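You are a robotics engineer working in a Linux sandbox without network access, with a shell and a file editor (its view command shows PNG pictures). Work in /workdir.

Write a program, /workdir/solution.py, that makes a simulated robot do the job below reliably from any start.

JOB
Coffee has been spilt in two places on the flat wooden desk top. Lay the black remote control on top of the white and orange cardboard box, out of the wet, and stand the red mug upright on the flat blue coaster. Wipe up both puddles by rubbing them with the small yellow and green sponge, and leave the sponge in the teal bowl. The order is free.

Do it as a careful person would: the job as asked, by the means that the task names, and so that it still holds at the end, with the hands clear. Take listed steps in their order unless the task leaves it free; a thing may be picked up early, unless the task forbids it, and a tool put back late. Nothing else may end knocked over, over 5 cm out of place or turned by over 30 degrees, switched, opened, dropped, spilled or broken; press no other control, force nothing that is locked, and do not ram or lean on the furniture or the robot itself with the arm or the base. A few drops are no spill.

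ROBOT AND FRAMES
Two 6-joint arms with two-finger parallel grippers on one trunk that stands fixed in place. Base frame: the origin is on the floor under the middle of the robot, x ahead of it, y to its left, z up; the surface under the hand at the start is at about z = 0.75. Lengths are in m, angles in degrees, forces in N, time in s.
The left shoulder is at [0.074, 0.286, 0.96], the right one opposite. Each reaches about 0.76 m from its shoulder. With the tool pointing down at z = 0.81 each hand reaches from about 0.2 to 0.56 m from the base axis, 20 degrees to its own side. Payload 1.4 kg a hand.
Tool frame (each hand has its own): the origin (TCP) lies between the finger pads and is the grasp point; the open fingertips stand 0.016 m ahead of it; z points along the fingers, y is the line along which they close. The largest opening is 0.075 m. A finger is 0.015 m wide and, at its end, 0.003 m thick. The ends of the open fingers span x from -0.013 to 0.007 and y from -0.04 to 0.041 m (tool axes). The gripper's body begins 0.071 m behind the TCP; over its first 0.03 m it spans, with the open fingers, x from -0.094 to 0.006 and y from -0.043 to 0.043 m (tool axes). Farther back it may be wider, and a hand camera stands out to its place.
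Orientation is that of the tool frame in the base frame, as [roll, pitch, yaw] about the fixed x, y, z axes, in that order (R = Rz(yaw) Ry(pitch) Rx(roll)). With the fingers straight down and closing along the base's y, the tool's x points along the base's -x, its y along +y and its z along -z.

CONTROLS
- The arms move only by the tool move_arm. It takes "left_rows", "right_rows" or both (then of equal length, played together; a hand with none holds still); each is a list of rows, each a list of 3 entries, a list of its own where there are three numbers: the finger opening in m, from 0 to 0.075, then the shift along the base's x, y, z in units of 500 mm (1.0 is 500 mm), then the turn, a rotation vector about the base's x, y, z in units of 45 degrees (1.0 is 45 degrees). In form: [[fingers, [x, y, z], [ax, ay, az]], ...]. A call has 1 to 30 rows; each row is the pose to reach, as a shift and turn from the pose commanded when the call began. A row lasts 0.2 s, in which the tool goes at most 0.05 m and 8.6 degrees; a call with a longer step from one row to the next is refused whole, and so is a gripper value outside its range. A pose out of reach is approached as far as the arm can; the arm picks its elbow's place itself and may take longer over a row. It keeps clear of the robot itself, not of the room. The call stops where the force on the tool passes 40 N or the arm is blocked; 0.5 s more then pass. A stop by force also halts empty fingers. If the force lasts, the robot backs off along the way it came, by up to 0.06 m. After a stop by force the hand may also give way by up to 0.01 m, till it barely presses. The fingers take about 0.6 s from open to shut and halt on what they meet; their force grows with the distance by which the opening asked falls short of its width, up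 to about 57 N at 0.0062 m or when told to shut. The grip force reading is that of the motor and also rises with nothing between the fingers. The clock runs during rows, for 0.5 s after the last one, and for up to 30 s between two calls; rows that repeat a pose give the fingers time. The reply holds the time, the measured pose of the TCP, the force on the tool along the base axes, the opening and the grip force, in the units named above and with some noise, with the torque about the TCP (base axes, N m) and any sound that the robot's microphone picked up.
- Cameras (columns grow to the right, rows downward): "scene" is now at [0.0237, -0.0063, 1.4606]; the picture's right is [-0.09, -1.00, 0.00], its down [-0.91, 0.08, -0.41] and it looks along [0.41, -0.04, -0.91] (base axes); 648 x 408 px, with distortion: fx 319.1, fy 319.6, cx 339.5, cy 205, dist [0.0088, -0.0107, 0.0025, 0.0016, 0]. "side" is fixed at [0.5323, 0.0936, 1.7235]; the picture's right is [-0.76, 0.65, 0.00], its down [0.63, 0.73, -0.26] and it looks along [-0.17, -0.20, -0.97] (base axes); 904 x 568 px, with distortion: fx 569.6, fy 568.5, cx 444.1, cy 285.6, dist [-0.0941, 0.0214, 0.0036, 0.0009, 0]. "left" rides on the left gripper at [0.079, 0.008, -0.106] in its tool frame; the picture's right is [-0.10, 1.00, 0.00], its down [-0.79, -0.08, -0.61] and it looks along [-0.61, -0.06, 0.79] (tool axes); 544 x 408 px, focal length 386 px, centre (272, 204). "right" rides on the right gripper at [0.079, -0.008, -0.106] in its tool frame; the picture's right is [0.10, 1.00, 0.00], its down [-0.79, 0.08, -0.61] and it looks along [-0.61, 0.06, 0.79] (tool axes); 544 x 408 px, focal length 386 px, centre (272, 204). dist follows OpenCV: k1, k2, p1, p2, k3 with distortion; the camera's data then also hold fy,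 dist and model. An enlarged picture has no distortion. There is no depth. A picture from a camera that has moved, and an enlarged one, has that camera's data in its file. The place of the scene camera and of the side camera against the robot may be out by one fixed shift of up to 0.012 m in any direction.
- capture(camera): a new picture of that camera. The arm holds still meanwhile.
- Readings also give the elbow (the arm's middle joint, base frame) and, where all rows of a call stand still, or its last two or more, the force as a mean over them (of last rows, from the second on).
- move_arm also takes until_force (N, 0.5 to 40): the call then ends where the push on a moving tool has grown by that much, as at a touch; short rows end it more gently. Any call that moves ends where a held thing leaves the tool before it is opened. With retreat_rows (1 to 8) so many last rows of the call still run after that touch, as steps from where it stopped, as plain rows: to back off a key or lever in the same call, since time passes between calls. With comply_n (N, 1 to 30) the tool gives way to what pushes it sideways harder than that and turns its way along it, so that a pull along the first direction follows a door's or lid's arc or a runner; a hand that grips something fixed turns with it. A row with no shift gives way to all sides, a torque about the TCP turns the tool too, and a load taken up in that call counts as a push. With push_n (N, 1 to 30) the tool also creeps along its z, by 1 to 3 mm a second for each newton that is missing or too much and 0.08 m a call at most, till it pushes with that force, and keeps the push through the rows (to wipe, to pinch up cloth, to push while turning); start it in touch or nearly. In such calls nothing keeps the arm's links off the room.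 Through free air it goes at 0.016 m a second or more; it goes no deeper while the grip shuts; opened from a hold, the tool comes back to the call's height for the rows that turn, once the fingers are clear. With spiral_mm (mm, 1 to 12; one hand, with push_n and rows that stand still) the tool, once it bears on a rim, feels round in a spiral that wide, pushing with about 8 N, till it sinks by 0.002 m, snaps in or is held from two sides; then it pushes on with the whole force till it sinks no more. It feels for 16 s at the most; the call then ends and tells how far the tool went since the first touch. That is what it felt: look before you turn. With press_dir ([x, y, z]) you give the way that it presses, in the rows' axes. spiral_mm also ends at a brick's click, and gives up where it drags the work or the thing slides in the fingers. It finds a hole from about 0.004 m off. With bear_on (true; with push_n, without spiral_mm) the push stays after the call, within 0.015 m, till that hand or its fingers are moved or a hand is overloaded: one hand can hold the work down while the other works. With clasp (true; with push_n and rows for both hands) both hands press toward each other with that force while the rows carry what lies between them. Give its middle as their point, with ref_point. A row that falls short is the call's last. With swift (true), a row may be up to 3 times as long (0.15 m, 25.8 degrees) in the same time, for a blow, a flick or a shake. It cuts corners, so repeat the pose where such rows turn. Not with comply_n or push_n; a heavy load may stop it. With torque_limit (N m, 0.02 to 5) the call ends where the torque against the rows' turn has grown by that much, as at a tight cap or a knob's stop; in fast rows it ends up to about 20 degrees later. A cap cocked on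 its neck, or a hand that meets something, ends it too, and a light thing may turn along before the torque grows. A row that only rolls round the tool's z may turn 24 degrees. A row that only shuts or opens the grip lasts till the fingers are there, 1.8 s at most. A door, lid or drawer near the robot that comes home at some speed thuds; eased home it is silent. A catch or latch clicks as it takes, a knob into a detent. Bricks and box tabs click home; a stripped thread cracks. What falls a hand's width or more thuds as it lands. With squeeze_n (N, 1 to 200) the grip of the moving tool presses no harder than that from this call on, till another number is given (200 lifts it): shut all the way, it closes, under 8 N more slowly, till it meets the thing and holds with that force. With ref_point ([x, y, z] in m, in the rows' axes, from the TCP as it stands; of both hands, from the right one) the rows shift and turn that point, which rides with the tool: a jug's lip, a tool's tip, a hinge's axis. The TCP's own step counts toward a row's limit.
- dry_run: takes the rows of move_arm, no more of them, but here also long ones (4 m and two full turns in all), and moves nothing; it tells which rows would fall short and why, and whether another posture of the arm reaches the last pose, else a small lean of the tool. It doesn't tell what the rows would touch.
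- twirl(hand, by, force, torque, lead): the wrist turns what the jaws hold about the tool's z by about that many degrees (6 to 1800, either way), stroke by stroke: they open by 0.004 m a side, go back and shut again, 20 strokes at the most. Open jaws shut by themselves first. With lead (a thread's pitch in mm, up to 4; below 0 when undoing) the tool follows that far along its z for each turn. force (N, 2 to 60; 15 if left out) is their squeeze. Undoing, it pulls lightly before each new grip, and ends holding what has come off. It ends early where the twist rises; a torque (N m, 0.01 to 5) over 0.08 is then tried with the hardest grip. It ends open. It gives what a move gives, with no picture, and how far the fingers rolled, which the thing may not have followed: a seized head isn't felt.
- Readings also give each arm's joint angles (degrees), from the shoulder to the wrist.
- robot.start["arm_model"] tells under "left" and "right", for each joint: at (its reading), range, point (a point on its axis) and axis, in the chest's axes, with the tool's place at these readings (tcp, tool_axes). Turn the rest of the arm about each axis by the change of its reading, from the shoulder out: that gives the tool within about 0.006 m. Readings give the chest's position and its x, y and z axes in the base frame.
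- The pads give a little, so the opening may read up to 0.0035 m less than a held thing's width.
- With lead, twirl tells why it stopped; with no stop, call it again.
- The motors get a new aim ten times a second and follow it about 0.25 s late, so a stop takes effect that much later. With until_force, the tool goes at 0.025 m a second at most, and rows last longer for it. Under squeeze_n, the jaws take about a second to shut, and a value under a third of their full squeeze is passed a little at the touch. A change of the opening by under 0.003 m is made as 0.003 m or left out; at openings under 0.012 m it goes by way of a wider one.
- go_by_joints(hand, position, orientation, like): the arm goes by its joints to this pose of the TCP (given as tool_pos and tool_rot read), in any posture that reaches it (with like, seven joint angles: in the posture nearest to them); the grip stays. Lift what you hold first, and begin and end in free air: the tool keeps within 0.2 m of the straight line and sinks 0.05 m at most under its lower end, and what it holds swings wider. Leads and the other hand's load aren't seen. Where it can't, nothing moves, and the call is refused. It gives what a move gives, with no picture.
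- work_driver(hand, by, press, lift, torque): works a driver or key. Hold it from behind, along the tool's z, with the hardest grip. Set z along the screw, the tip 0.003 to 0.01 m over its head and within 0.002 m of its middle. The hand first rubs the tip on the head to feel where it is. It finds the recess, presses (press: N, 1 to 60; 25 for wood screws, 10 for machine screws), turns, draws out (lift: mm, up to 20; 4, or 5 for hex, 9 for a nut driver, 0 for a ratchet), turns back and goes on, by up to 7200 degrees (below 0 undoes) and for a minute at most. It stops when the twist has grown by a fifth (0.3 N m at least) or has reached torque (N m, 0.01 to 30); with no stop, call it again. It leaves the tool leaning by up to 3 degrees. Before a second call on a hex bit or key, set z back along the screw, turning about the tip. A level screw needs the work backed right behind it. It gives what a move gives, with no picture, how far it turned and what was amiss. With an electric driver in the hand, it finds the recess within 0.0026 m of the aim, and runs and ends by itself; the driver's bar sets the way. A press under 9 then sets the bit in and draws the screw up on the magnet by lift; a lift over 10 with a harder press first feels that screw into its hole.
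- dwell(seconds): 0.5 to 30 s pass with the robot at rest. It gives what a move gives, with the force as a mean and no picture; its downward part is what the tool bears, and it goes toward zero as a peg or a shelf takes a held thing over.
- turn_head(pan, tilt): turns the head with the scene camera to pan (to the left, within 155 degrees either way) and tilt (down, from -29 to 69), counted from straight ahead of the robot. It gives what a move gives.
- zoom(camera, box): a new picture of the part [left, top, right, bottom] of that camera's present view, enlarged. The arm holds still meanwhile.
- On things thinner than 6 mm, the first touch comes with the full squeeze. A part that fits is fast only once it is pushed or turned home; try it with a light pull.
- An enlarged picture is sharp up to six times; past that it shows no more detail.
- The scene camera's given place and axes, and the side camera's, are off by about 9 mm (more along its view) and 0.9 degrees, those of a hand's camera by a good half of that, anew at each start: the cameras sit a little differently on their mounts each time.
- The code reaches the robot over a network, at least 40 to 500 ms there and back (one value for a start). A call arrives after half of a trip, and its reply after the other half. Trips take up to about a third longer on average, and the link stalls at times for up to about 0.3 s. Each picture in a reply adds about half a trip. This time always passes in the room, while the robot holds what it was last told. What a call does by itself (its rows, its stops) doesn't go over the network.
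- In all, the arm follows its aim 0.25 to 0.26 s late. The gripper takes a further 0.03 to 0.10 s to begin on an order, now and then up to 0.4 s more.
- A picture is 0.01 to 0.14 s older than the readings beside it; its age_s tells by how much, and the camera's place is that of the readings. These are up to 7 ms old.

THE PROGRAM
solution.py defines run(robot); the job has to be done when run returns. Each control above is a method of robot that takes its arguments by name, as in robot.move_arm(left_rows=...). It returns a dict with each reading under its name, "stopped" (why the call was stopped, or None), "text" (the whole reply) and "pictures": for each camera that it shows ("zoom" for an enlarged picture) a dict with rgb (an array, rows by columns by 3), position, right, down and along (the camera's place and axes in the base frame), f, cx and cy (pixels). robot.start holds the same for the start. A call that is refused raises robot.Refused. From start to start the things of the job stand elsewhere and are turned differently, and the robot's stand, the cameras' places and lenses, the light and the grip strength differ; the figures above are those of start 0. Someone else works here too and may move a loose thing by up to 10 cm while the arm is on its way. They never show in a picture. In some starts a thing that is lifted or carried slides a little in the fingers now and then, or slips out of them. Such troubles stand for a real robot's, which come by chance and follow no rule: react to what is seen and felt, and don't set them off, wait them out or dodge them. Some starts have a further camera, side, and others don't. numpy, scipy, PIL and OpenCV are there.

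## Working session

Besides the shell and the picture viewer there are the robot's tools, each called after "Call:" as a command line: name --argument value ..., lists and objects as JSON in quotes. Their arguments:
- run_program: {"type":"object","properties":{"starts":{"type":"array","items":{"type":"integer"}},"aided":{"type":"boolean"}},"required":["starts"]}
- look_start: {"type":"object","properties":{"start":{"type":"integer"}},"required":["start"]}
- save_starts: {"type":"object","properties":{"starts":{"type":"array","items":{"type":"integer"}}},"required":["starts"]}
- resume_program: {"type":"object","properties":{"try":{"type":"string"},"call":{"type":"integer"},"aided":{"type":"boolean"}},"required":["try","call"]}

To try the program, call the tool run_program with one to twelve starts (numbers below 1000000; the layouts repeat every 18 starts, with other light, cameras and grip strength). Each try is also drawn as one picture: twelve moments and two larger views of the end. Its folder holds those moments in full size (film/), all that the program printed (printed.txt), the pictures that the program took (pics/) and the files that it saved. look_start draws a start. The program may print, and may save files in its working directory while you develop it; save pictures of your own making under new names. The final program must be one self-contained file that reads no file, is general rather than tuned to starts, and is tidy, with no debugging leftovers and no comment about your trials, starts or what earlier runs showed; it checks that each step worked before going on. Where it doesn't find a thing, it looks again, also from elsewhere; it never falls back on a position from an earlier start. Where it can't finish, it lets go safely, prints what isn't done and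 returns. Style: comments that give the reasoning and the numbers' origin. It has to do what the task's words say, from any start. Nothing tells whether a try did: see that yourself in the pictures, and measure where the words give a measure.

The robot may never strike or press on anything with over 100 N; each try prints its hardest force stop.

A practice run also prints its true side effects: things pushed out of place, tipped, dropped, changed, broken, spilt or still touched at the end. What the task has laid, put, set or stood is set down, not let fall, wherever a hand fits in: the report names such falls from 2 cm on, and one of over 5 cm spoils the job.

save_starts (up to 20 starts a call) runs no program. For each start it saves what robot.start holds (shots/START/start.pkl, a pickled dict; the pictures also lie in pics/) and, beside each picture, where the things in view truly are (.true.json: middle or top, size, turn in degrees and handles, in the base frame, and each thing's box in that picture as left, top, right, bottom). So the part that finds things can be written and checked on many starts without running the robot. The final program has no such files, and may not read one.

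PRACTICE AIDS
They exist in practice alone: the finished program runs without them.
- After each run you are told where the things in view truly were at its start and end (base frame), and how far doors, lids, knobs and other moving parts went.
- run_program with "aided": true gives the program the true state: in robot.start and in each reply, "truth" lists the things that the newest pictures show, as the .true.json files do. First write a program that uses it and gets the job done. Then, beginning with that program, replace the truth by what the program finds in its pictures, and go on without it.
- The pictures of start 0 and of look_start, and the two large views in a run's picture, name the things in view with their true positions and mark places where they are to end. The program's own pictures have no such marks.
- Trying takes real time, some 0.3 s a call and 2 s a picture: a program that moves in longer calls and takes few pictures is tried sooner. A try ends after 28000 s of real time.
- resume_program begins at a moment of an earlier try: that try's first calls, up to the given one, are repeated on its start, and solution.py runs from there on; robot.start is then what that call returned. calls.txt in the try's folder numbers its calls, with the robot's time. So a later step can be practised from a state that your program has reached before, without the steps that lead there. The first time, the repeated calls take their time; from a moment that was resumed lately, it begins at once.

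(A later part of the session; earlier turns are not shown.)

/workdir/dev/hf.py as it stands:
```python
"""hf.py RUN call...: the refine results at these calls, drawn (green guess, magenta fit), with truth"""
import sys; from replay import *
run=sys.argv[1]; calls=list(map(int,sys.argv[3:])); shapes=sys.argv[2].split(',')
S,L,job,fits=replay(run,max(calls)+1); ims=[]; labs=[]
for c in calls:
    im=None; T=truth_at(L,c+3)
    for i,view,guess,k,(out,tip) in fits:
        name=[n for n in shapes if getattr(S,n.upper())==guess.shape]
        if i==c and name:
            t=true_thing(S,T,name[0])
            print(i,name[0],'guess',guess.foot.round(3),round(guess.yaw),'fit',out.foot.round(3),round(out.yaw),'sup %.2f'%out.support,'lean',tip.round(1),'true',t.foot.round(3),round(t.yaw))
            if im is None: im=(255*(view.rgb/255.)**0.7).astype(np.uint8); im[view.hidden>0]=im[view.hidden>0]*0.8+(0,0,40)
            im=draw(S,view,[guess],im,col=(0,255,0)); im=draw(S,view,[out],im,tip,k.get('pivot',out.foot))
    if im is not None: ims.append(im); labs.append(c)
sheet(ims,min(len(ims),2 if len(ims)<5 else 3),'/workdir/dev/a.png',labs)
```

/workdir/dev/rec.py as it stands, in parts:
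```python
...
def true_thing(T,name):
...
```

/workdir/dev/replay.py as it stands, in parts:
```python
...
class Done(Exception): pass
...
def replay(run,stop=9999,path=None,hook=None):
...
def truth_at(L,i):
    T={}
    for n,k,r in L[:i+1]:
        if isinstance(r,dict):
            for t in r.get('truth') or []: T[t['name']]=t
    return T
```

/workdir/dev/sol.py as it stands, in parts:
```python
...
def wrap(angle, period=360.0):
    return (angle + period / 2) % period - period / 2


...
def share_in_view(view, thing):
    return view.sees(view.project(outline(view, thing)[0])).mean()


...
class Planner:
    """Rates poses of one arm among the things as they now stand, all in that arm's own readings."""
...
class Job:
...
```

View /workdir/dev/a.png

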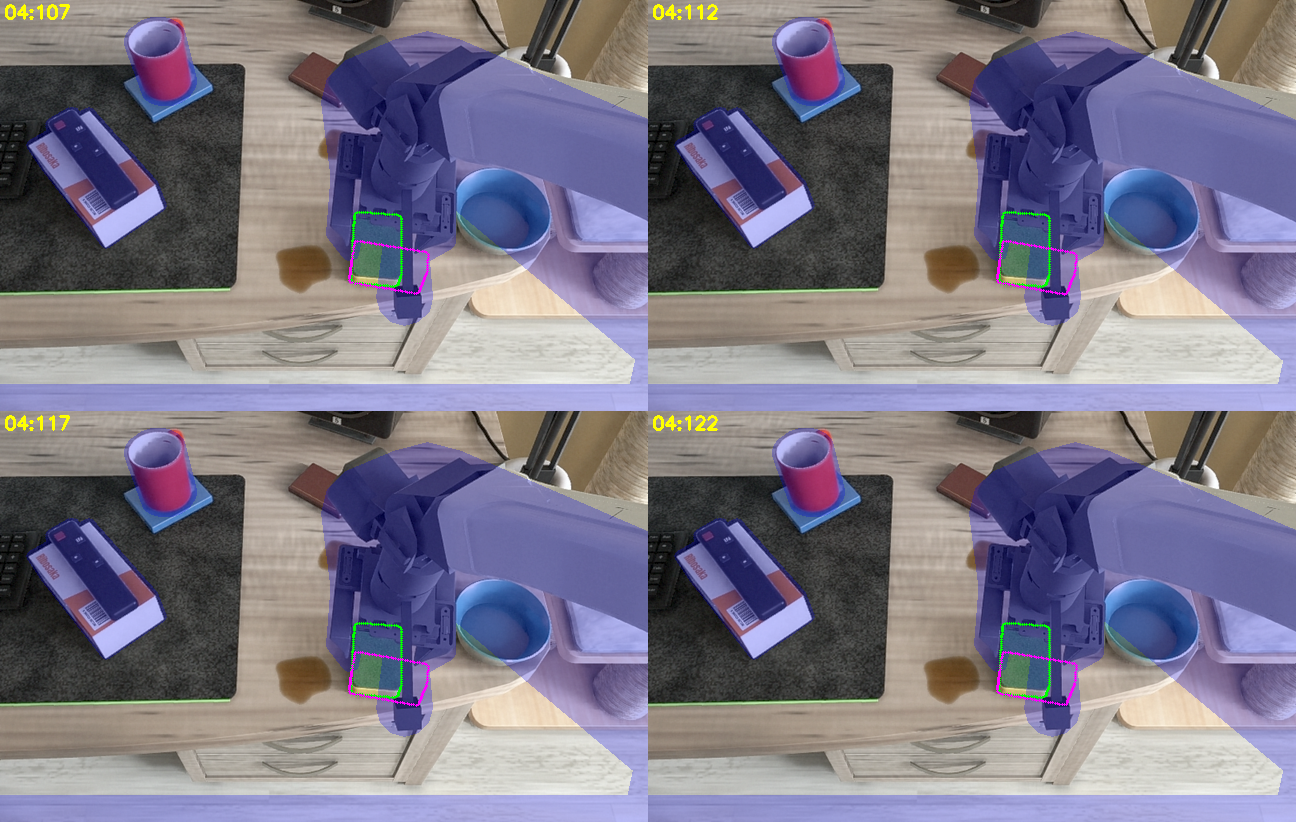

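```bash
cd /workdir/dev; cat > t34.py <<'E'
from replay import *
import io,contextlib
run=sys.argv[1]; calls=list(map(int,sys.argv[3:])); name=sys.argv[2]
S,L,job,fits=replay(run,max(calls)+1)
for i,view,guess,k,(out,tip) in fits:
    if i in calls and guess.shape is getattr(S,name):
        print(i,k,out.foot.round(3),round(out.yaw),'sup %.2f share %.2f'%(out.support,S.share_in_view(view,out)))
E
python t34.py 024_start304 SPONGE 107 112 | grep -v While; python tl.py 024_start309 58 250 | cut -c1-190 | awk 'NR<=200' | grep -vE ' n1 .*g5[0-9] ' | head -120
```

```text
107 {} [ 0.366 -0.102  0.75 ] 81 sup 0.68 share 0.23
107 {'slack': 0.0, 'twist': 0.0} [ 0.385 -0.088  0.75 ] -5 sup 0.55 share 0.18
112 {} [ 0.367 -0.101  0.75 ] 84 sup 0.57 share 0.18
112 {'slack': 0.0, 'twist': 0.0} [ 0.385 -0.088  0.75 ] -5 sup 0.55 share 0.18
58 80s l n1 [0.585 0.185 0.849] lag[-15   5 -13] h34 t55 w7.2 g60 F[0 0 0]  mug[0.62, 0.153, 0.817],7.0,3
59 80s l n1 [0.587 0.183 0.849] lag[-13   3  -7] h34 t55 w7.2 g60 F[-1  0  0]  mug[0.622, 0.152, 0.817],7.0,4
60 82s l n1 [0.59  0.184 0.849] lag[-9  2 -3] h34 t56 w7.2 g60 F[-2  0  1]  mug[0.624, 0.151, 0.818],7.0,4
61 82s l n1 [0.592 0.184 0.848] lag[-3  1  1] h34 t57 w7.2 g60 F[ 1 -2  2]  mug[0.628, 0.151, 0.819],7.0,6
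62 83s l n1 [0.59  0.184 0.847] lag[1 0 5] h34 t58 w7.2 g60 F[ 3 -2  2]  mug[0.627, 0.152, 0.82],8.0,7
63 z:scene
64 z:scene
65 86s l n1 [0.589 0.185 0.848] lag[0 1 4] h35 t57 w7.2 g60 F[-6  4  1]  mug[0.626, 0.152, 0.819],8.0,6
66 88s l n2 [0.59  0.184 0.848] lag[0 0 5] h35 t57 w49.6 g0 F[-2  0  1]  mug[0.627, 0.151, 0.814],9.0,0
67 89s l n4 [0.574 0.177 0.877] lag[ -4   2 -11] h35 t55 w49.6 g0 F[ 0  2 -3] 
68 90s l n1 [0.574 0.177 0.877] lag[ -4   2 -11] h35 t55 w49.6 g0 F[ 0  1 -2] 
69 95s l n18 [0.239 0.429 0.997] lag[-1 -1 -3] h30 t0 w74.8 g0 F[-2 -2 -2] 
70 z:scene
71 103s l n17 [0.378 0.053 0.882] lag[-4 -1  5] h-0 t10 w65.6 g0 F[-5  4  0] 
72 z:scene
73 c:left
74 108s l n8 [0.456 0.056 0.798] lag[-1 -4  7] h-2 t30 w65.6 g0 F[ 2 -2  1] 
75 c:left
76 109s l n1 [0.463 0.052 0.795] lag[-2  1  3] h0 t30 w65.6 g0 F[-7  5  1] 
77 110s l n1 [0.462 0.052 0.786] lag[-4  3  2] h1 t30 w65.6 g0 F[-3  3  1] 
78 111s l n1 [0.465 0.05  0.778] lag[-4  3  3] h1 t30 w65.6 g0 F[-4  3  2] 
79 112s l n1 [0.467 0.048 0.773] lag[-1  0  6] h0 t30 w65.6 g0 F[-3  2  2] 
80 112s l n1 [0.468 0.048 0.768] lag[ 3 -2  9] h1 t31 w65.6 g0 F[-2  0  5] 
81 113s l n1 [0.468 0.046 0.765] lag[ 6 -7 13] h0 t32 w65.6 g0 F[0 0 4]  rem[0.49, 0.048, 0.76],-89.0,0
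82 115s l n6 [0.462 0.052 0.876] lag[-2  1 -9] h0 t29 w65.6 g0 F[-3  1 -2]  box[0.481, 0.184, 0.783],85.0,0
83 120s l n19 [0.237 0.43  1.   ] lag[-3  0  0] h30 t0 w74.8 g0 F[-2 -1 -1] 
84 z:scene
85 128s l n18 [0.405 0.059 0.868] lag[-2  0  4] h0 t10 w65.6 g0 F[-4  2  0] 
86 z:scene
87 c:left
88 132s l n6 [0.456 0.053 0.801] lag[ 2 -2  7] h-0 t35 w65.6 g0 F[ 3 -2  1] 
89 c:left
90 134s l n1 [0.46  0.047 0.796] lag[-2  2  2] h1 t35 w65.6 g0 F[-3  5  2] 
91 134s l n1 [0.46  0.046 0.787] lag[-3  2  2] h1 t35 w65.6 g0 F[-3  2  2] 
92 135s l n1 [0.461 0.044 0.782] lag[-3  0  5] h1 t35 w65.6 g0 F[-3  4  2] 
93 136s l n1 [0.466 0.042 0.782] lag[ 2 -3 12] h1 t36 w65.6 g0 F[-2  2  5]  rem[0.495, 0.045, 0.76],-89.0,0
94 137s l n1 [0.471 0.041 0.781] lag[11 -8 20] h1 t38 w65.6 g0 F[1 0 6]  rem[0.5, 0.044, 0.76],-89.0,0
95 139s l n5 [0.46  0.048 0.877] lag[-2  3 -8] h1 t34 w65.6 g0 F[ 0  1 -3]  rem[0.499, 0.045, 0.76],-89.0,0
96 144s l n18 [0.239 0.429 0.998] lag[-1 -1 -2] h30 t0 w74.8 g0 F[-1  0 -1] 
97 z:scene
98 151s l n18 [0.41  0.046 0.86 ] lag[-3  0  3] h1 t10 w65.6 g0 F[-1  1  0] 
99 z:scene
100 c:left
101 155s l n6 [0.464 0.048 0.803] lag[ 0 -3  6] h-1 t30 w65.6 g0 F[-3  3  2] 
102 c:left
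103 156s l n1 [0.464 0.047 0.8  ] lag[-2  1  2] h0 t30 w65.6 g0 F[-7  5  1] 
104 157s l n1 [0.464 0.047 0.791] lag[-4  1  2] h0 t30 w65.6 g0 F[-4  3  1] 
105 158s l n1 [0.466 0.046 0.784] lag[-5  1  2] h1 t30 w65.6 g0 F[-4  4  0] 
106 159s l n1 [0.467 0.045 0.776] lag[-3  0  3] h1 t30 w65.6 g0 F[-2  2  2] 
107 160s l n1 [0.47  0.044 0.773] lag[ 1 -3  8] h1 t30 w65.6 g0 F[-1  1  2] 
108 161s l n1 [0.466 0.047 0.764] lag[ 0 -2  6] h1 t30 w65.6 g0 F[ 1 -1  1] 
109 162s l n1 [0.466 0.047 0.763] lag[ 0 -2 14] h1 t31 w65.6 g1 F[-4  2  6] 
110 164s l n2 [0.466 0.05  0.762] lag[ 0  2 12] h1 t31 w42.4 g60 F[-4  4  6]  rem[0.501, 0.044, 0.76],-89.0,0
111 166s l n5 [0.458 0.057 0.794] lag[ -9   6 -13] h1 t28 w42.4 g60 F[ 1 -1 -5]  rem[0.491, 0.049, 0.789],-89.0,3
112 166s l n1 [0.465 0.05  0.805] lag[-10   6 -15] h1 t30 w42.4 g60 F[ 4 -2 -3]  rem[0.498, 0.041, 0.801],-89.0,1
113 z:scene rem[0.498, 0.041, 0.802],-89.0,1
114 174s l n18 [0.481 0.145 0.872] lag[-4  0 -1] h75 t29 w41.6 g55 F[-6  3 -2]  rem[0.488, 0.175, 0.858],-12.0,10
115 z:scene
124 z:scene
125 186s l n3 [0.47  0.15  0.861] lag[ -6   2 -12] h75 t29 w41.6 g55 F[ 1 -1 -3]  rem[0.477, 0.181, 0.847],-12.0,9
126 187s l n3 [0.471 0.15  0.861] lag[ -6   2 -12] h75 t29 w41.6 g55 F[ 2 -1 -3] 
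127 z:scene
136 z:scene rem[0.486, 0.185, 0.834],-13.0,10
137 199s l n3 [0.47  0.152 0.86 ] lag[ -7   3 -13] h75 t29 w41.6 g55 F[-2  2 -5]  rem[0.476, 0.183, 0.846],-12.0,9
138 201s l n3 [0.47  0.152 0.86 ] lag[ -7   3 -13] h75 t29 w41.6 g55 F[ 0  0 -4] 
139 z:scene
148 z:scene
149 212s l n3 [0.472 0.152 0.861] lag[ -6   3 -12] h75 t29 w41.6 g55 F[-3  1 -3]  rem[0.479, 0.183, 0.848],-12.0,9
150 214s l n3 [0.472 0.152 0.862] lag[ -6   3 -11] h75 t29 w41.6 g55 F[ 0  0 -3]  rem[0.479, 0.183, 0.849],-12.0,9
151 z:scene
161 z:scene rem[0.486, 0.184, 0.833],-13.0,9
162 227s l n4 [0.47  0.149 0.86 ] lag[ -8   4 -13] h75 t29 w41.6 g54 F[ 1 -1 -4]  rem[0.476, 0.18, 0.846],-12.0,8
163 229s l n3 [0.47 0.15 0.86] lag[ -7   4 -13] h75 t29 w41.6 g55 F[ 0  0 -4] 
164 z:scene
174 z:scene
175 241s l n4 [0.47  0.152 0.86 ] lag[ -7   5 -13] h75 t29 w41.6 g54 F[ 3 -2 -3]  rem[0.477, 0.183, 0.847],-12.0,8
176 243s l n3 [0.472 0.152 0.9  ] lag[ -6   5 -13] h75 t29 w41.6 g54 F[-1  0 -3]  rem[0.478, 0.182, 0.887],-12.0,8
177 z:scene
178 250s l n16 [0.455 0.047 0.815] lag[-6  4  2] h12 t31 w41.6 g54 F[-2  3  1]  rem[0.488, 0.047, 0.812],-77.0,6
193 264s l n2 [0.462 0.046 0.766] lag[-1  1  6] h11 t31 w66.4 g0 F[-2  1  3]  rem[0.495, 0.045, 0.76],-78.0,0
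194 266s l n4 [0.443 0.048 0.795] lag[-6  5 -9] h11 t29 w66.4 g0 F[ 2 -1 -3] 
195 267s l n4 [0.444 0.046 0.877] lag[-4  3 -8] h11 t29 w66.4 g0 F[-1  0 -2] 
196 272s l n18 [0.235 0.432 0.999] lag[-5  2 -1] h30 t0 w75.2 g0 F[-2 -3 -2] 
197 z:scene
198 279s l n18 [0.396 0.039 0.873] lag[-5  3  1] h12 t10 w66.0 g0 F[-3  3  0] 
199 z:scene
200 c:left
201 282s l n1 [0.396 0.039 0.882] lag[-5  3 -3] h12 t10 w66.0 g0 F[-3  3 -2] 
202 287s l n18 [0.236 0.432 0.996] lag[-4  2 -4] h30 t1 w75.2 g0 F[ 1  0 -1] 
203 z:scene
204 294s l n18 [0.398 0.039 0.875] lag[-4  3  3] h12 t10 w66.0 g0 F[-2  1  0] 
205 z:scene
206 c:left
207 298s l n10 [0.497 0.049 0.784] lag[-2 -2  6] h11 t35 w66.0 g0 F[ 0 -1  2] 
208 c:left
209 300s l n1 [0.495 0.048 0.78 ] lag[-3  4  2] h13 t35 w66.0 g0 F[-5  5  1] 
210 300s l n1 [0.497 0.045 0.773] lag[-4  4  2] h13 t35 w66.0 g0 F[-6  6  2] 
211 301s l n1 [0.497 0.044 0.765] lag[-5  3  2] h13 t34 w66.0 g0 F[-5  5  2] 
212 302s l n1 [0.498 0.044 0.764] lag[-5  3 10] h13 t35 w66.0 g0 F[-8  6  6] 
213 303s l n1 [0.498 0.046 0.764] lag[-5  4 17] h13 t35 w66.0 g0 F[-6  4  7] 
214 305s l n2 [0.503 0.044 0.762] lag[ 0  2 16] h13 t36 w42.4 g60 F[-4  3  6]  rem[0.502, 0.037, 0.761],-78.0,2
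215 307s l n6 [0.491 0.051 0.791] lag[-11   7 -16] h13 t34 w42.4 g60 F[ 4 -2 -5]  rem[0.49, 0.044, 0.788],-78.0,2
216 308s l n1 [0.503 0.044 0.808] lag[-11   7 -16] h13 t35 w42.4 g60 F[-4  2 -3]  rem[0.5, 0.035, 0.806],-78.0,2
217 z:scene rem[0.501, 0.035, 0.806],-78.0,2
218 315s l n16 [0.501 0.167 0.873] lag[-6  1  0] h75 t34 w42.4 g59 F[-5  2 -1]  rem[0.499, 0.165, 0.863],-14.0,8
219 z:scene
221 318s l n1 [0.496 0.174 0.854] lag[-6  2 -9] h76 t34 w42.4 g60 F[ 5 -4 -1]  rem[0.494, 0.171, 0.844],-14.0,7
230 z:scene
232 329s l n2 [0.501 0.174 0.835] lag[3 1 5] h75 t35 w65.6 g0 F[-3  1  0]  rem[0.497, 0.172, 0.823],-11.0,0 box[0.481, 0.185, 0.783],85.0,0
233 331s l n4 [0.49  0.164 0.868] lag[-5  6 -7] h75 t36 w66.0 g0 F[-5  5 -2] 
234 332s l n1 [0.491 0.164 0.876] lag[-4  6 -9] h75 t36 w66.0 g0 F[-2  1 -3] 
235 336s l n17 [0.236 0.43  0.997] lag[-4  0 -3] h30 t0 w74.8 g0 F[-3 -1 -2] 
236 z:scene
237 342s r n12 [ 0.302 -0.193  0.884] lag[2 0 1] h15 t10 w75.2 g0 F[2 2 2] 
238 z:scene
239 c:right
240 347s r n6 [ 0.361 -0.188  0.82 ] lag[2 3 3] h12 t35 w75.2 g0 F[0 2 2] 
241 c:right
242 348s r n1 [ 0.359 -0.188  0.817] lag[-3 -1  0] h12 t35 w75.2 g0 F[-2 -2  0] 
243 349s r n1 [ 0.362 -0.187  0.81 ] lag[-3  0  0] h12 t35 w75.2 g0 F[-2 -2  1] 
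```

```bash
cd /workdir/dev; python tl.py 024_start309 114 124 | cut -c1-190; python tl.py 024_start309 219 232 | cut -c1-190; cat > rg.py <<'E'
"""remote grasps: hold, estimate, contact height, true lateral place"""
from replay import *
import io,contextlib
for run in sys.argv[1:]:
    out=[]
    def hook(S,R):
        f=S.Job.close_in; gp=S.Planner.grasp_pose; last={}
        def grasp_pose(self,hold,thing):
            p=gp(self,hold,thing); last['p']=p; last['t']=thing; return p
        def close_in(self,arm,hold):
            res='ok'
            try: f(self,arm,hold)
            except S.Setback as e: res=str(e)[-25:]; raise
            finally:
                if hold.name=='remote':
                    T=truth_at(R.L,R.i); t=true_thing(S,T,'remote'); e=last['t']
                    nxt=R.L[R.i+1][2]
                    out.append(f"{run} {R.i} tilt{hold.tilt} short{hold.foot[0]} aside{hold.aside} zest {last['p'].pos[2]:.3f} z {arm.pos[2]:.3f} d {1000*(arm.pos[2]-last['p'].pos[2]):.0f} est-true {((e.foot-t.foot)*1000).round()} dyaw {S.wrap(e.yaw-t.yaw,180):.0f} {res}")
                    if res=='ok' and len(sys.argv)>3: raise Done()
        S.Job.close_in=close_in; S.Planner.grasp_pose=grasp_pose
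    with contextlib.redirect_stdout(io.StringIO()): replay(run,hook=hook)
    print('\n'.join(out),flush=True)
E
(python rg.py $(ls ../runs | grep ^024) > /tmp/rg1.txt 2>&1 &  python rg.py $(ls ../runs | grep ^019) > /tmp/rg2.txt 2>&1; wait); sleep 20; cat /tmp/rg1.txt /tmp/rg2.txt
```

```text
114 174s l n18 [0.481 0.145 0.872] lag[-4  0 -1] h75 t29 w41.6 g55 F[-6  3 -2]  rem[0.488, 0.175, 0.858],-12.0,10
115 z:scene
116 176s l n1 [0.479 0.15  0.863] lag[-3 -1 -5] h75 t29 w41.6 g55 F[ 5 -3 -1]  rem[0.485, 0.179, 0.849],-12.0,10
117 177s l n1 [0.477 0.151 0.857] lag[-3 -2 -6] h76 t29 w41.6 g55 F[ 4 -3 -1]  rem[0.483, 0.18, 0.844],-12.0,10
118 178s l n1 [0.477 0.152 0.853] lag[-3 -1 -5] h76 t29 w41.6 g55 F[ 0 -1 -1]  rem[0.483, 0.182, 0.84],-12.0,10
119 179s l n1 [0.479 0.151 0.853] lag[-2 -1  0] h76 t29 w41.6 g54 F[ 2 -1  1]  rem[0.485, 0.181, 0.84],-12.0,11
120 180s l n1 [0.478 0.152 0.85 ] lag[-1  0  2] h76 t29 w41.6 g55 F[ 5 -4  1]  rem[0.485, 0.183, 0.837],-12.0,10
121 181s l n1 [0.478 0.153 0.848] lag[0 2 5] h75 t30 w41.6 g54 F[ 8 -4  2]  rem[0.486, 0.185, 0.835],-12.0,10
122 182s l n1 [0.478 0.153 0.846] lag[0 4 8] h75 t30 w41.6 g54 F[ 5 -3  3]  rem[0.485, 0.185, 0.834],-13.0,9
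123 183s l n1 [0.478 0.153 0.845] lag[ 1  6 12] h75 t31 w41.6 g55 F[ 2 -2  4]  rem[0.485, 0.185, 0.833],-13.0,9
124 z:scene
219 z:scene
220 317s l n1 [0.497 0.172 0.859] lag[-6  0 -8] h76 t34 w42.4 g59 F[ 8 -5 -1]  rem[0.494, 0.169, 0.849],-14.0,7
221 318s l n1 [0.496 0.174 0.854] lag[-6  2 -9] h76 t34 w42.4 g60 F[ 5 -4 -1]  rem[0.494, 0.171, 0.844],-14.0,7
222 319s l n1 [0.497 0.172 0.853] lag[-5  1 -4] h76 t34 w42.4 g59 F[ 3 -2  1]  rem[0.496, 0.17, 0.844],-14.0,8
223 320s l n1 [0.496 0.173 0.849] lag[-5  1 -3] h76 t34 w42.4 g59 F[0 0 0]  rem[0.495, 0.171, 0.84],-14.0,8
224 321s l n1 [0.497 0.173 0.847] lag[-4  2 -1] h76 t34 w42.4 g59 F[ 2 -1  0]  rem[0.496, 0.17, 0.838],-14.0,8
225 322s l n1 [0.497 0.173 0.845] lag[-3  2  2] h76 t34 w42.4 g59 F[ 1 -1  1]  rem[0.496, 0.17, 0.836],-14.0,8
226 323s l n1 [0.498 0.172 0.842] lag[-1  1  5] h76 t34 w42.4 g58 F[ 7 -5  2]  rem[0.497, 0.17, 0.833],-13.0,7
227 324s l n1 [0.499 0.172 0.838] lag[1 1 6] h76 t34 w42.0 g59 F[ 4 -3  1]  rem[0.498, 0.17, 0.83],-12.0,6
228 325s l n1 [0.499 0.173 0.836] lag[5 1 8] h75 t35 w42.0 g58 F[ 7 -4  3]  rem[0.498, 0.17, 0.827],-12.0,6
229 326s l n1 [0.499 0.173 0.833] lag[ 7  1 11] h75 t35 w42.0 g58 F[ 8 -5  3]  rem[0.498, 0.17, 0.825],-12.0,7
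230 z:scene
231 328s l n1 [0.498 0.174 0.834] lag[-1  1  5] h75 t35 w42.0 g57 F[-6  5  1]  rem[0.497, 0.172, 0.825],-11.0,4
232 329s l n2 [0.501 0.174 0.835] lag[3 1 5] h75 t35 w65.6 g0 F[-3  1  0]  rem[0.497, 0.172, 0.823],-11.0,0 box[0.481, 0.185, 0.783],85.0,0
024_start300 80 tilt25 short0.025 aside0.0 zest 0.761 z 0.766 d 5 est-true [10.  3. -5.] dyaw 5 ok
024_start303 82 tilt35 short0.025 aside0.0 zest 0.771 z 0.770 d -1 est-true [ 4. -4.  5.] dyaw -1 ok
024_start304 78 tilt40 short0.025 aside0.0 zest 0.768 z 0.767 d -1 est-true [ 8. -2.  2.] dyaw 3 ok
024_start305 99 tilt25 short0.025 aside0.0 zest 0.761 z 0.771 d 9 est-true [14. -2. -5.] dyaw -0 ok
024_start306 80 tilt30 short0.0 aside0.0 zest 0.768 z 0.767 d -0 est-true [5. 3. 2.] dyaw -2 ok
024_start308 132 tilt25 short0.0 aside0.0 zest 0.762 z 0.762 d 1 est-true [ 5.  9. -4.] dyaw -1 ok
024_start309 81 tilt30 short0.045 aside-0.008 zest 0.749 z 0.765 d 15 est-true [ 19.  11. -17.] dyaw -0 something on its way down
024_start309 94 tilt35 short0.045 aside-0.008 zest 0.742 z 0.781 d 39 est-true [  6.  10. -24.] dyaw -0 something on its way down
024_start309 109 tilt30 short0.045 aside-0.008 zest 0.757 z 0.763 d 6 est-true [12. 10. -9.] dyaw -0 ok
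024_start310 86 tilt40 short0.0 aside0.0 zest 0.763 z 0.764 d 1 est-true [11.  4. -3.] dyaw 0 ok
024_start311 76 tilt35 short0.025 aside0.0 zest 0.774 z 0.778 d 3 est-true [ 10. -14.   8.] dyaw -1 ok
024_start313 141 tilt25 short0.0 aside0.0 zest 0.772 z 0.771 d -1 est-true [ 1. -9.  6.] dyaw -1 ok
024_start314 58 tilt35 short0.0 aside0.0 zest 0.769 z 0.779 d 10 est-true [ 39. -17.   3.] dyaw 3 ok
024_start317 101 tilt35 short0.025 aside0.0 zest 0.761 z 0.768 d 8 est-true [12. -3. -5.] dyaw 1 ok
019_start201 76 tilt25 short0.045 aside-0.008 zest 0.754 z 0.769 d 15 est-true [ 15.  11. -12.] dyaw -2 something on its way down
019_start201 91 tilt30 short0.045 aside-0.008 zest 0.754 z 0.763 d 9 est-true [ 16.   9. -12.] dyaw -1 ok
019_start204 62 tilt40 short0.0 aside0.0 zest 0.762 z 0.770 d 8 est-true [17. -7. -4.] dyaw 3 ok
019_start205 101 tilt25 short0.0 aside0.0 zest 0.769 z 0.771 d 2 est-true [ 6. -8.  3.] dyaw -1 ok
019_start206 76 tilt35 short0.0 aside0.0 zest 0.781 z 0.778 d -2 est-true [  0. -14.  15.] dyaw 3 ok
019_start208 79 tilt25 short0.025 aside0.0 zest 0.768 z 0.770 d 2 est-true [ 5. -2.  2.] dyaw 2 ok
019_start209 61 tilt40 short0.025 aside0.0 zest 0.772 z 0.768 d -4 est-true [-0. -0.  6.] dyaw 0 ok
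019_start211 83 tilt35 short0.025 aside-0.008 zest 0.752 z 0.758 d 7 est-true [ 15.   9. -14.] dyaw 1 ok
019_start212 80 tilt30 short0.0 aside0.0 zest 0.776 z 0.775 d -1 est-true [  8. -10.  10.] dyaw -0 ok
019_start215 81 tilt25 short0.025 aside0.0 zest 0.774 z 0.770 d -4 est-true [3. 1. 8.] dyaw -2 ok
019_start217 65 tilt25 short0.0 aside0.0 zest 0.761 z 0.765 d 5 est-true [10.  2. -5.] dyaw 1 ok
019_start225 78 tilt40 short0.025 aside0.0 zest 0.781 z 0.778 d -3 est-true [  2. -18.  15.] dyaw -1 ok
019_start46 79 tilt25 short0.025 aside0.0 zest 0.768 z 0.769 d 1 est-true [ 4. -2.  2.] dyaw 2 ok
```

```bash
cd /workdir/dev; python tl.py 024_start308 10 135 | cut -c1-190 | grep -vE 'l n1 .*g(5[0-9]|6[0-9]) ' | head -90; python hf.py 024_start309 remote 73 75 87 89 200 206 | grep -v While && echo ok
```

```text
10 z:scene
11 23s l n12 [0.304 0.156 0.92 ] lag[-5  2 -3] h-18 t9 w49.9 g0 F[-1  2 -1] 
12 z:scene
13 c:left
14 30s l n11 [0.361 0.167 0.887] lag[-1 -2  1] h-18 t56 w49.9 g0 F[1 0 2] 
15 c:left
16 32s l n1 [0.36  0.176 0.887] lag[ 2 -1  1] h-18 t56 w49.9 g0 F[ 4 -4 -1] 
17 33s l n1 [0.357 0.178 0.881] lag[ 1 -1  3] h-18 t56 w49.9 g0 F[ 0 -1  4] 
18 34s l n1 [0.358 0.178 0.872] lag[1 0 2] h-18 t56 w49.9 g0 F[ 0 -2  3] 
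19 35s l n1 [0.358 0.178 0.865] lag[1 0 3] h-18 t56 w49.9 g0 F[0 0 3] 
20 36s l n1 [0.358 0.178 0.856] lag[2 0 2] h-18 t56 w49.9 g0 F[ 0 -1  2] 
21 38s l n1 [0.357 0.178 0.848] lag[1 1 2] h-18 t56 w49.9 g0 F[ 0 -1  3] 
22 39s l n1 [0.357 0.178 0.838] lag[0 1 0] h-18 t56 w49.9 g0 F[1 1 4] 
23 40s l n1 [0.359 0.177 0.836] lag[1 0 1] h-18 t56 w49.9 g0 F[-2  0  4] 
24 42s l n2 [0.36  0.176 0.837] lag[ 2 -1  2] h-18 t57 w5.1 g57 F[ 0 -1  3]  mug[0.329, 0.131, 0.803],-174.0,4
25 44s l n2 [0.359 0.176 0.836] lag[ 2 -1  1] h-18 t57 w49.9 g0 F[ 0 -1  2]  mug[0.329, 0.127, 0.8],-174.0,0
26 45s l n1 [0.357 0.178 0.83 ] lag[ 1 -1  1] h-18 t56 w49.9 g0 F[ 0 -2  2] 
27 46s l n2 [0.358 0.175 0.833] lag[ 2 -4  3] h-19 t57 w6.4 g57 F[ 0 -2  1]  mug[0.324, 0.134, 0.802],177.0,3
28 48s l n2 [0.36  0.179 0.833] lag[3 1 3] h-17 t57 w41.4 g0 F[0 1 0]  mug[0.325, 0.127, 0.8],178.0,0
29 49s l n3 [0.356 0.178 0.881] lag[-2  1 -4] h-18 t56 w41.4 g0 F[ 1  1 -3] 
30 53s l n13 [0.239 0.427 0.998] lag[-1 -3 -2] h30 t0 w75.0 g0 F[-3 -2 -2] 
31 z:scene
32 61s l n13 [0.294 0.183 0.921] lag[-1  1  1] h-43 t10 w49.9 g0 F[0 1 0] 
33 z:scene
34 c:left
35 68s l n11 [0.368 0.159 0.886] lag[1 0 3] h-44 t56 w49.9 g0 F[ 0 -2  5] 
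36 c:left
37 70s l n1 [0.37  0.166 0.884] lag[ 0 -1  1] h-44 t56 w49.9 g0 F[-2 -1  0] 
38 71s l n1 [0.372 0.168 0.878] lag[2 0 3] h-44 t56 w49.9 g0 F[ 0 -1  2] 
39 72s l n1 [0.37  0.168 0.869] lag[2 1 2] h-44 t56 w49.9 g0 F[0 1 1] 
40 73s l n1 [0.369 0.167 0.861] lag[1 0 2] h-44 t56 w49.9 g0 F[1 1 3] 
41 74s l n1 [0.369 0.168 0.853] lag[1 1 2] h-44 t56 w49.9 g0 F[1 0 3] 
42 76s l n1 [0.372 0.167 0.845] lag[2 1 2] h-44 t56 w49.9 g0 F[0 0 2] 
43 77s l n1 [0.37  0.167 0.838] lag[2 1 3] h-44 t56 w49.9 g0 F[1 2 3] 
44 78s l n1 [0.37  0.167 0.835] lag[2 1 2] h-44 t56 w49.9 g0 F[1 1 2] 
45 80s l n2 [0.37  0.166 0.835] lag[1 0 3] h-44 t57 w6.2 g57 F[-1  1  2]  mug[0.324, 0.137, 0.803],167.0,4
46 82s l n2 [0.37  0.166 0.835] lag[1 0 3] h-44 t57 w50.6 g0 F[-2  0  1]  mug[0.322, 0.134, 0.8],167.0,0
47 83s l n1 [0.369 0.166 0.829] lag[ 1 -1  2] h-44 t56 w50.6 g0 F[-1  1  2] 
48 84s l n2 [0.368 0.164 0.83 ] lag[-1 -4  3] h-45 t57 w7.8 g57 F[-2  0  5]  mug[0.32, 0.142, 0.802],157.0,2
49 86s l n4 [0.355 0.169 0.858] lag[-13   5 -17] h-44 t53 w7.6 g57 F[ 0  1 -6]  mug[0.309, 0.149, 0.828],159.0,2
51 z:scene
52 97s l n20 [0.598 0.21  0.88 ] lag[-14   1 -19] h33 t55 w7.6 g57 F[-6  3 -3]  mug[0.603, 0.16, 0.85],-125.0,3
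53 98s l n2 [0.6   0.229 0.887] lag[-13   1 -19] h38 t55 w7.6 g57 F[-6  2 -3]  mug[0.609, 0.18, 0.857],-119.0,3
54 z:scene
68 z:scene mug[0.618, 0.186, 0.817],-118.0,6
69 z:scene mug[0.618, 0.186, 0.818],-118.0,6
71 123s l n2 [0.605 0.233 0.847] lag[0 0 5] h40 t56 w50.1 g0 F[-2  1  1]  mug[0.618, 0.185, 0.814],-116.0,0
72 125s l n4 [0.591 0.225 0.877] lag[ -2   1 -10] h40 t55 w50.1 g0 F[ 0  1 -2] 
73 126s l n1 [0.591 0.225 0.877] lag[ -2   1 -10] h40 t55 w50.1 g0 F[ 0  0 -2] 
74 131s l n20 [0.241 0.428 0.994] lag[ 1 -2 -5] h30 t1 w75.0 g0 F[-1  0 -2] 
75 132s l n1 [0.241 0.428 0.994] lag[ 1 -2 -5] h30 t1 w75.0 g0 F[ 0 -1 -3] 
76 z:scene
77 141s l n20 [0.52  0.13  0.892] lag[-4 -3  3] h42 t38 w49.9 g0 F[-9  5 -2] 
78 142s l n2 [0.547 0.138 0.892] lag[-3 -1  3] h48 t40 w49.9 g0 F[-11   7  -2] 
79 z:scene
80 c:left
81 148s l n7 [0.597 0.23  0.883] lag[-1  0 -7] h48 t55 w49.9 g0 F[-1  0  0] 
82 c:left
83 150s l n1 [0.598 0.231 0.884] lag[-3 -1 -5] h48 t55 w49.9 g0 F[-2  1 -2] 
84 151s l n1 [0.602 0.232 0.886] lag[-2 -1  4] h48 t56 w49.9 g0 F[-4  0  1] 
85 153s l n1 [0.605 0.231 0.881] lag[ 2 -2  8] h48 t56 w49.9 g0 F[ 0 -1  2] 
86 154s l n1 [0.602 0.232 0.873] lag[ 3 -1  8] h48 t56 w49.9 g0 F[ 2 -2  0] 
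87 155s l n1 [0.601 0.232 0.864] lag[ 2 -1  7] h48 t56 w49.9 g0 F[ 1 -1  1] 
88 156s l n1 [0.601 0.232 0.856] lag[ 2 -1  7] h48 t56 w49.9 g0 F[0 0 2] 
89 157s l n1 [0.601 0.231 0.847] lag[ 1 -2  6] h48 t56 w49.9 g0 F[1 0 1] 
90 159s l n2 [0.6   0.233 0.847] lag[0 0 6] h48 t56 w8.5 g57 F[2 0 2]  mug[0.615, 0.188, 0.816],-116.0,3
91 161s l n5 [0.586 0.235 0.861] lag[-14   3 -31] h47 t54 w7.1 g57 F[ 0  0 -6]  mug[0.602, 0.194, 0.824],-112.0,1
93 z:scene
94 168s l n4 [0.601 0.219 0.89 ] lag[-12   4 -28] h39 t56 w7.1 g57 F[ 6 -3 -4]  mug[0.613, 0.174, 0.858],-121.0,5
95 z:scene
111 z:scene
112 z:scene
114 194s l n2 [0.606 0.216 0.847] lag[0 1 6] h39 t56 w49.7 g0 F[-5  2  1]  mug[0.625, 0.17, 0.814],-113.0,0
115 196s l n4 [0.592 0.208 0.876] lag[ -2   2 -11] h38 t55 w49.7 g0 F[ 0  0 -3] 
116 197s l n1 [0.592 0.208 0.876] lag[ -2   2 -11] h38 t55 w49.7 g0 F[ 1  1 -2] 
117 202s l n20 [0.24  0.428 1.001] lag[ 0 -2  1] h30 t1 w74.7 g0 F[-3 -2 -4] 
118 204s l n1 [0.24  0.428 1.001] lag[ 0 -2  1] h30 t1 w74.7 g0 F[-1 -1 -2] 
119 z:scene
120 212s l n19 [0.377 0.005 0.88 ] lag[-2  2  3] h-1 t10 w65.8 g0 F[-5  6 -1] 
121 z:scene
122 c:left
123 218s l n10 [0.493 0.007 0.801] lag[-4 -2  2] h-1 t25 w65.8 g0 F[-8  5  1] 
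124 c:left
125 220s l n1 [0.493 0.007 0.801] lag[-2 -2  3] h-1 t25 w65.8 g0 F[-2  2  0] 
126 221s l n1 [0.497 0.007 0.799] lag[ 0 -4  9] h-1 t26 w65.8 g0 F[ 1 -1  2] 
127 222s l n1 [0.494 0.008 0.79 ] lag[ 0 -4  8] h-1 t25 w65.8 g0 F[-1  0  2] 
128 223s l n1 [0.496 0.009 0.783] lag[ 1 -4  9] h-1 t25 w65.8 g0 F[ 0 -1  3] 
129 224s l n1 [0.495 0.009 0.774] lag[ 1 -4  8] h-1 t25 w65.8 g0 F[-2  2  2] 
130 226s l n1 [0.495 0.009 0.766] lag[ 1 -3  7] h-1 t25 w65.8 g0 F[0 0 2] 
131 227s l n1 [0.495 0.008 0.763] lag[ 1 -4 12] h-1 t25 w65.8 g0 F[-3  2  3] 
73 remote guess [0.5   0.07  0.734] 0 fit [0.501 0.066 0.736] -2 sup 0.92 lean [-1.1 -0.9  0. ] true [0.49 0.05 0.75] 0
75 remote guess [0.509 0.058 0.732] -2 fit [0.509 0.059 0.733] 1 sup 0.60 lean [-0.2  0.4  0. ] true [0.49 0.05 0.75] 0
87 remote guess [0.513 0.063 0.725] 0 fit [0.499 0.062 0.738] -1 sup 0.97 lean [-1.3 -1.1  0. ] true [0.49  0.048 0.75 ] 1
89 remote guess [0.507 0.058 0.734] -1 fit [0.506 0.054 0.726] 1 sup 0.73 lean [ 0.3 -1.   0. ] true [0.49  0.048 0.75 ] 1
200 remote guess [0.521 0.065 0.725] 12 fit [0.525 0.064 0.719] 11 sup 0.87 lean [-0.8  0.3  0. ] true [0.495 0.045 0.75 ] 12
206 remote guess [0.517 0.065 0.729] 12 fit [0.522 0.064 0.722] 11 sup 0.94 lean [-0.9 -0.   0. ] true [0.495 0.045 0.75 ] 12
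ok
```

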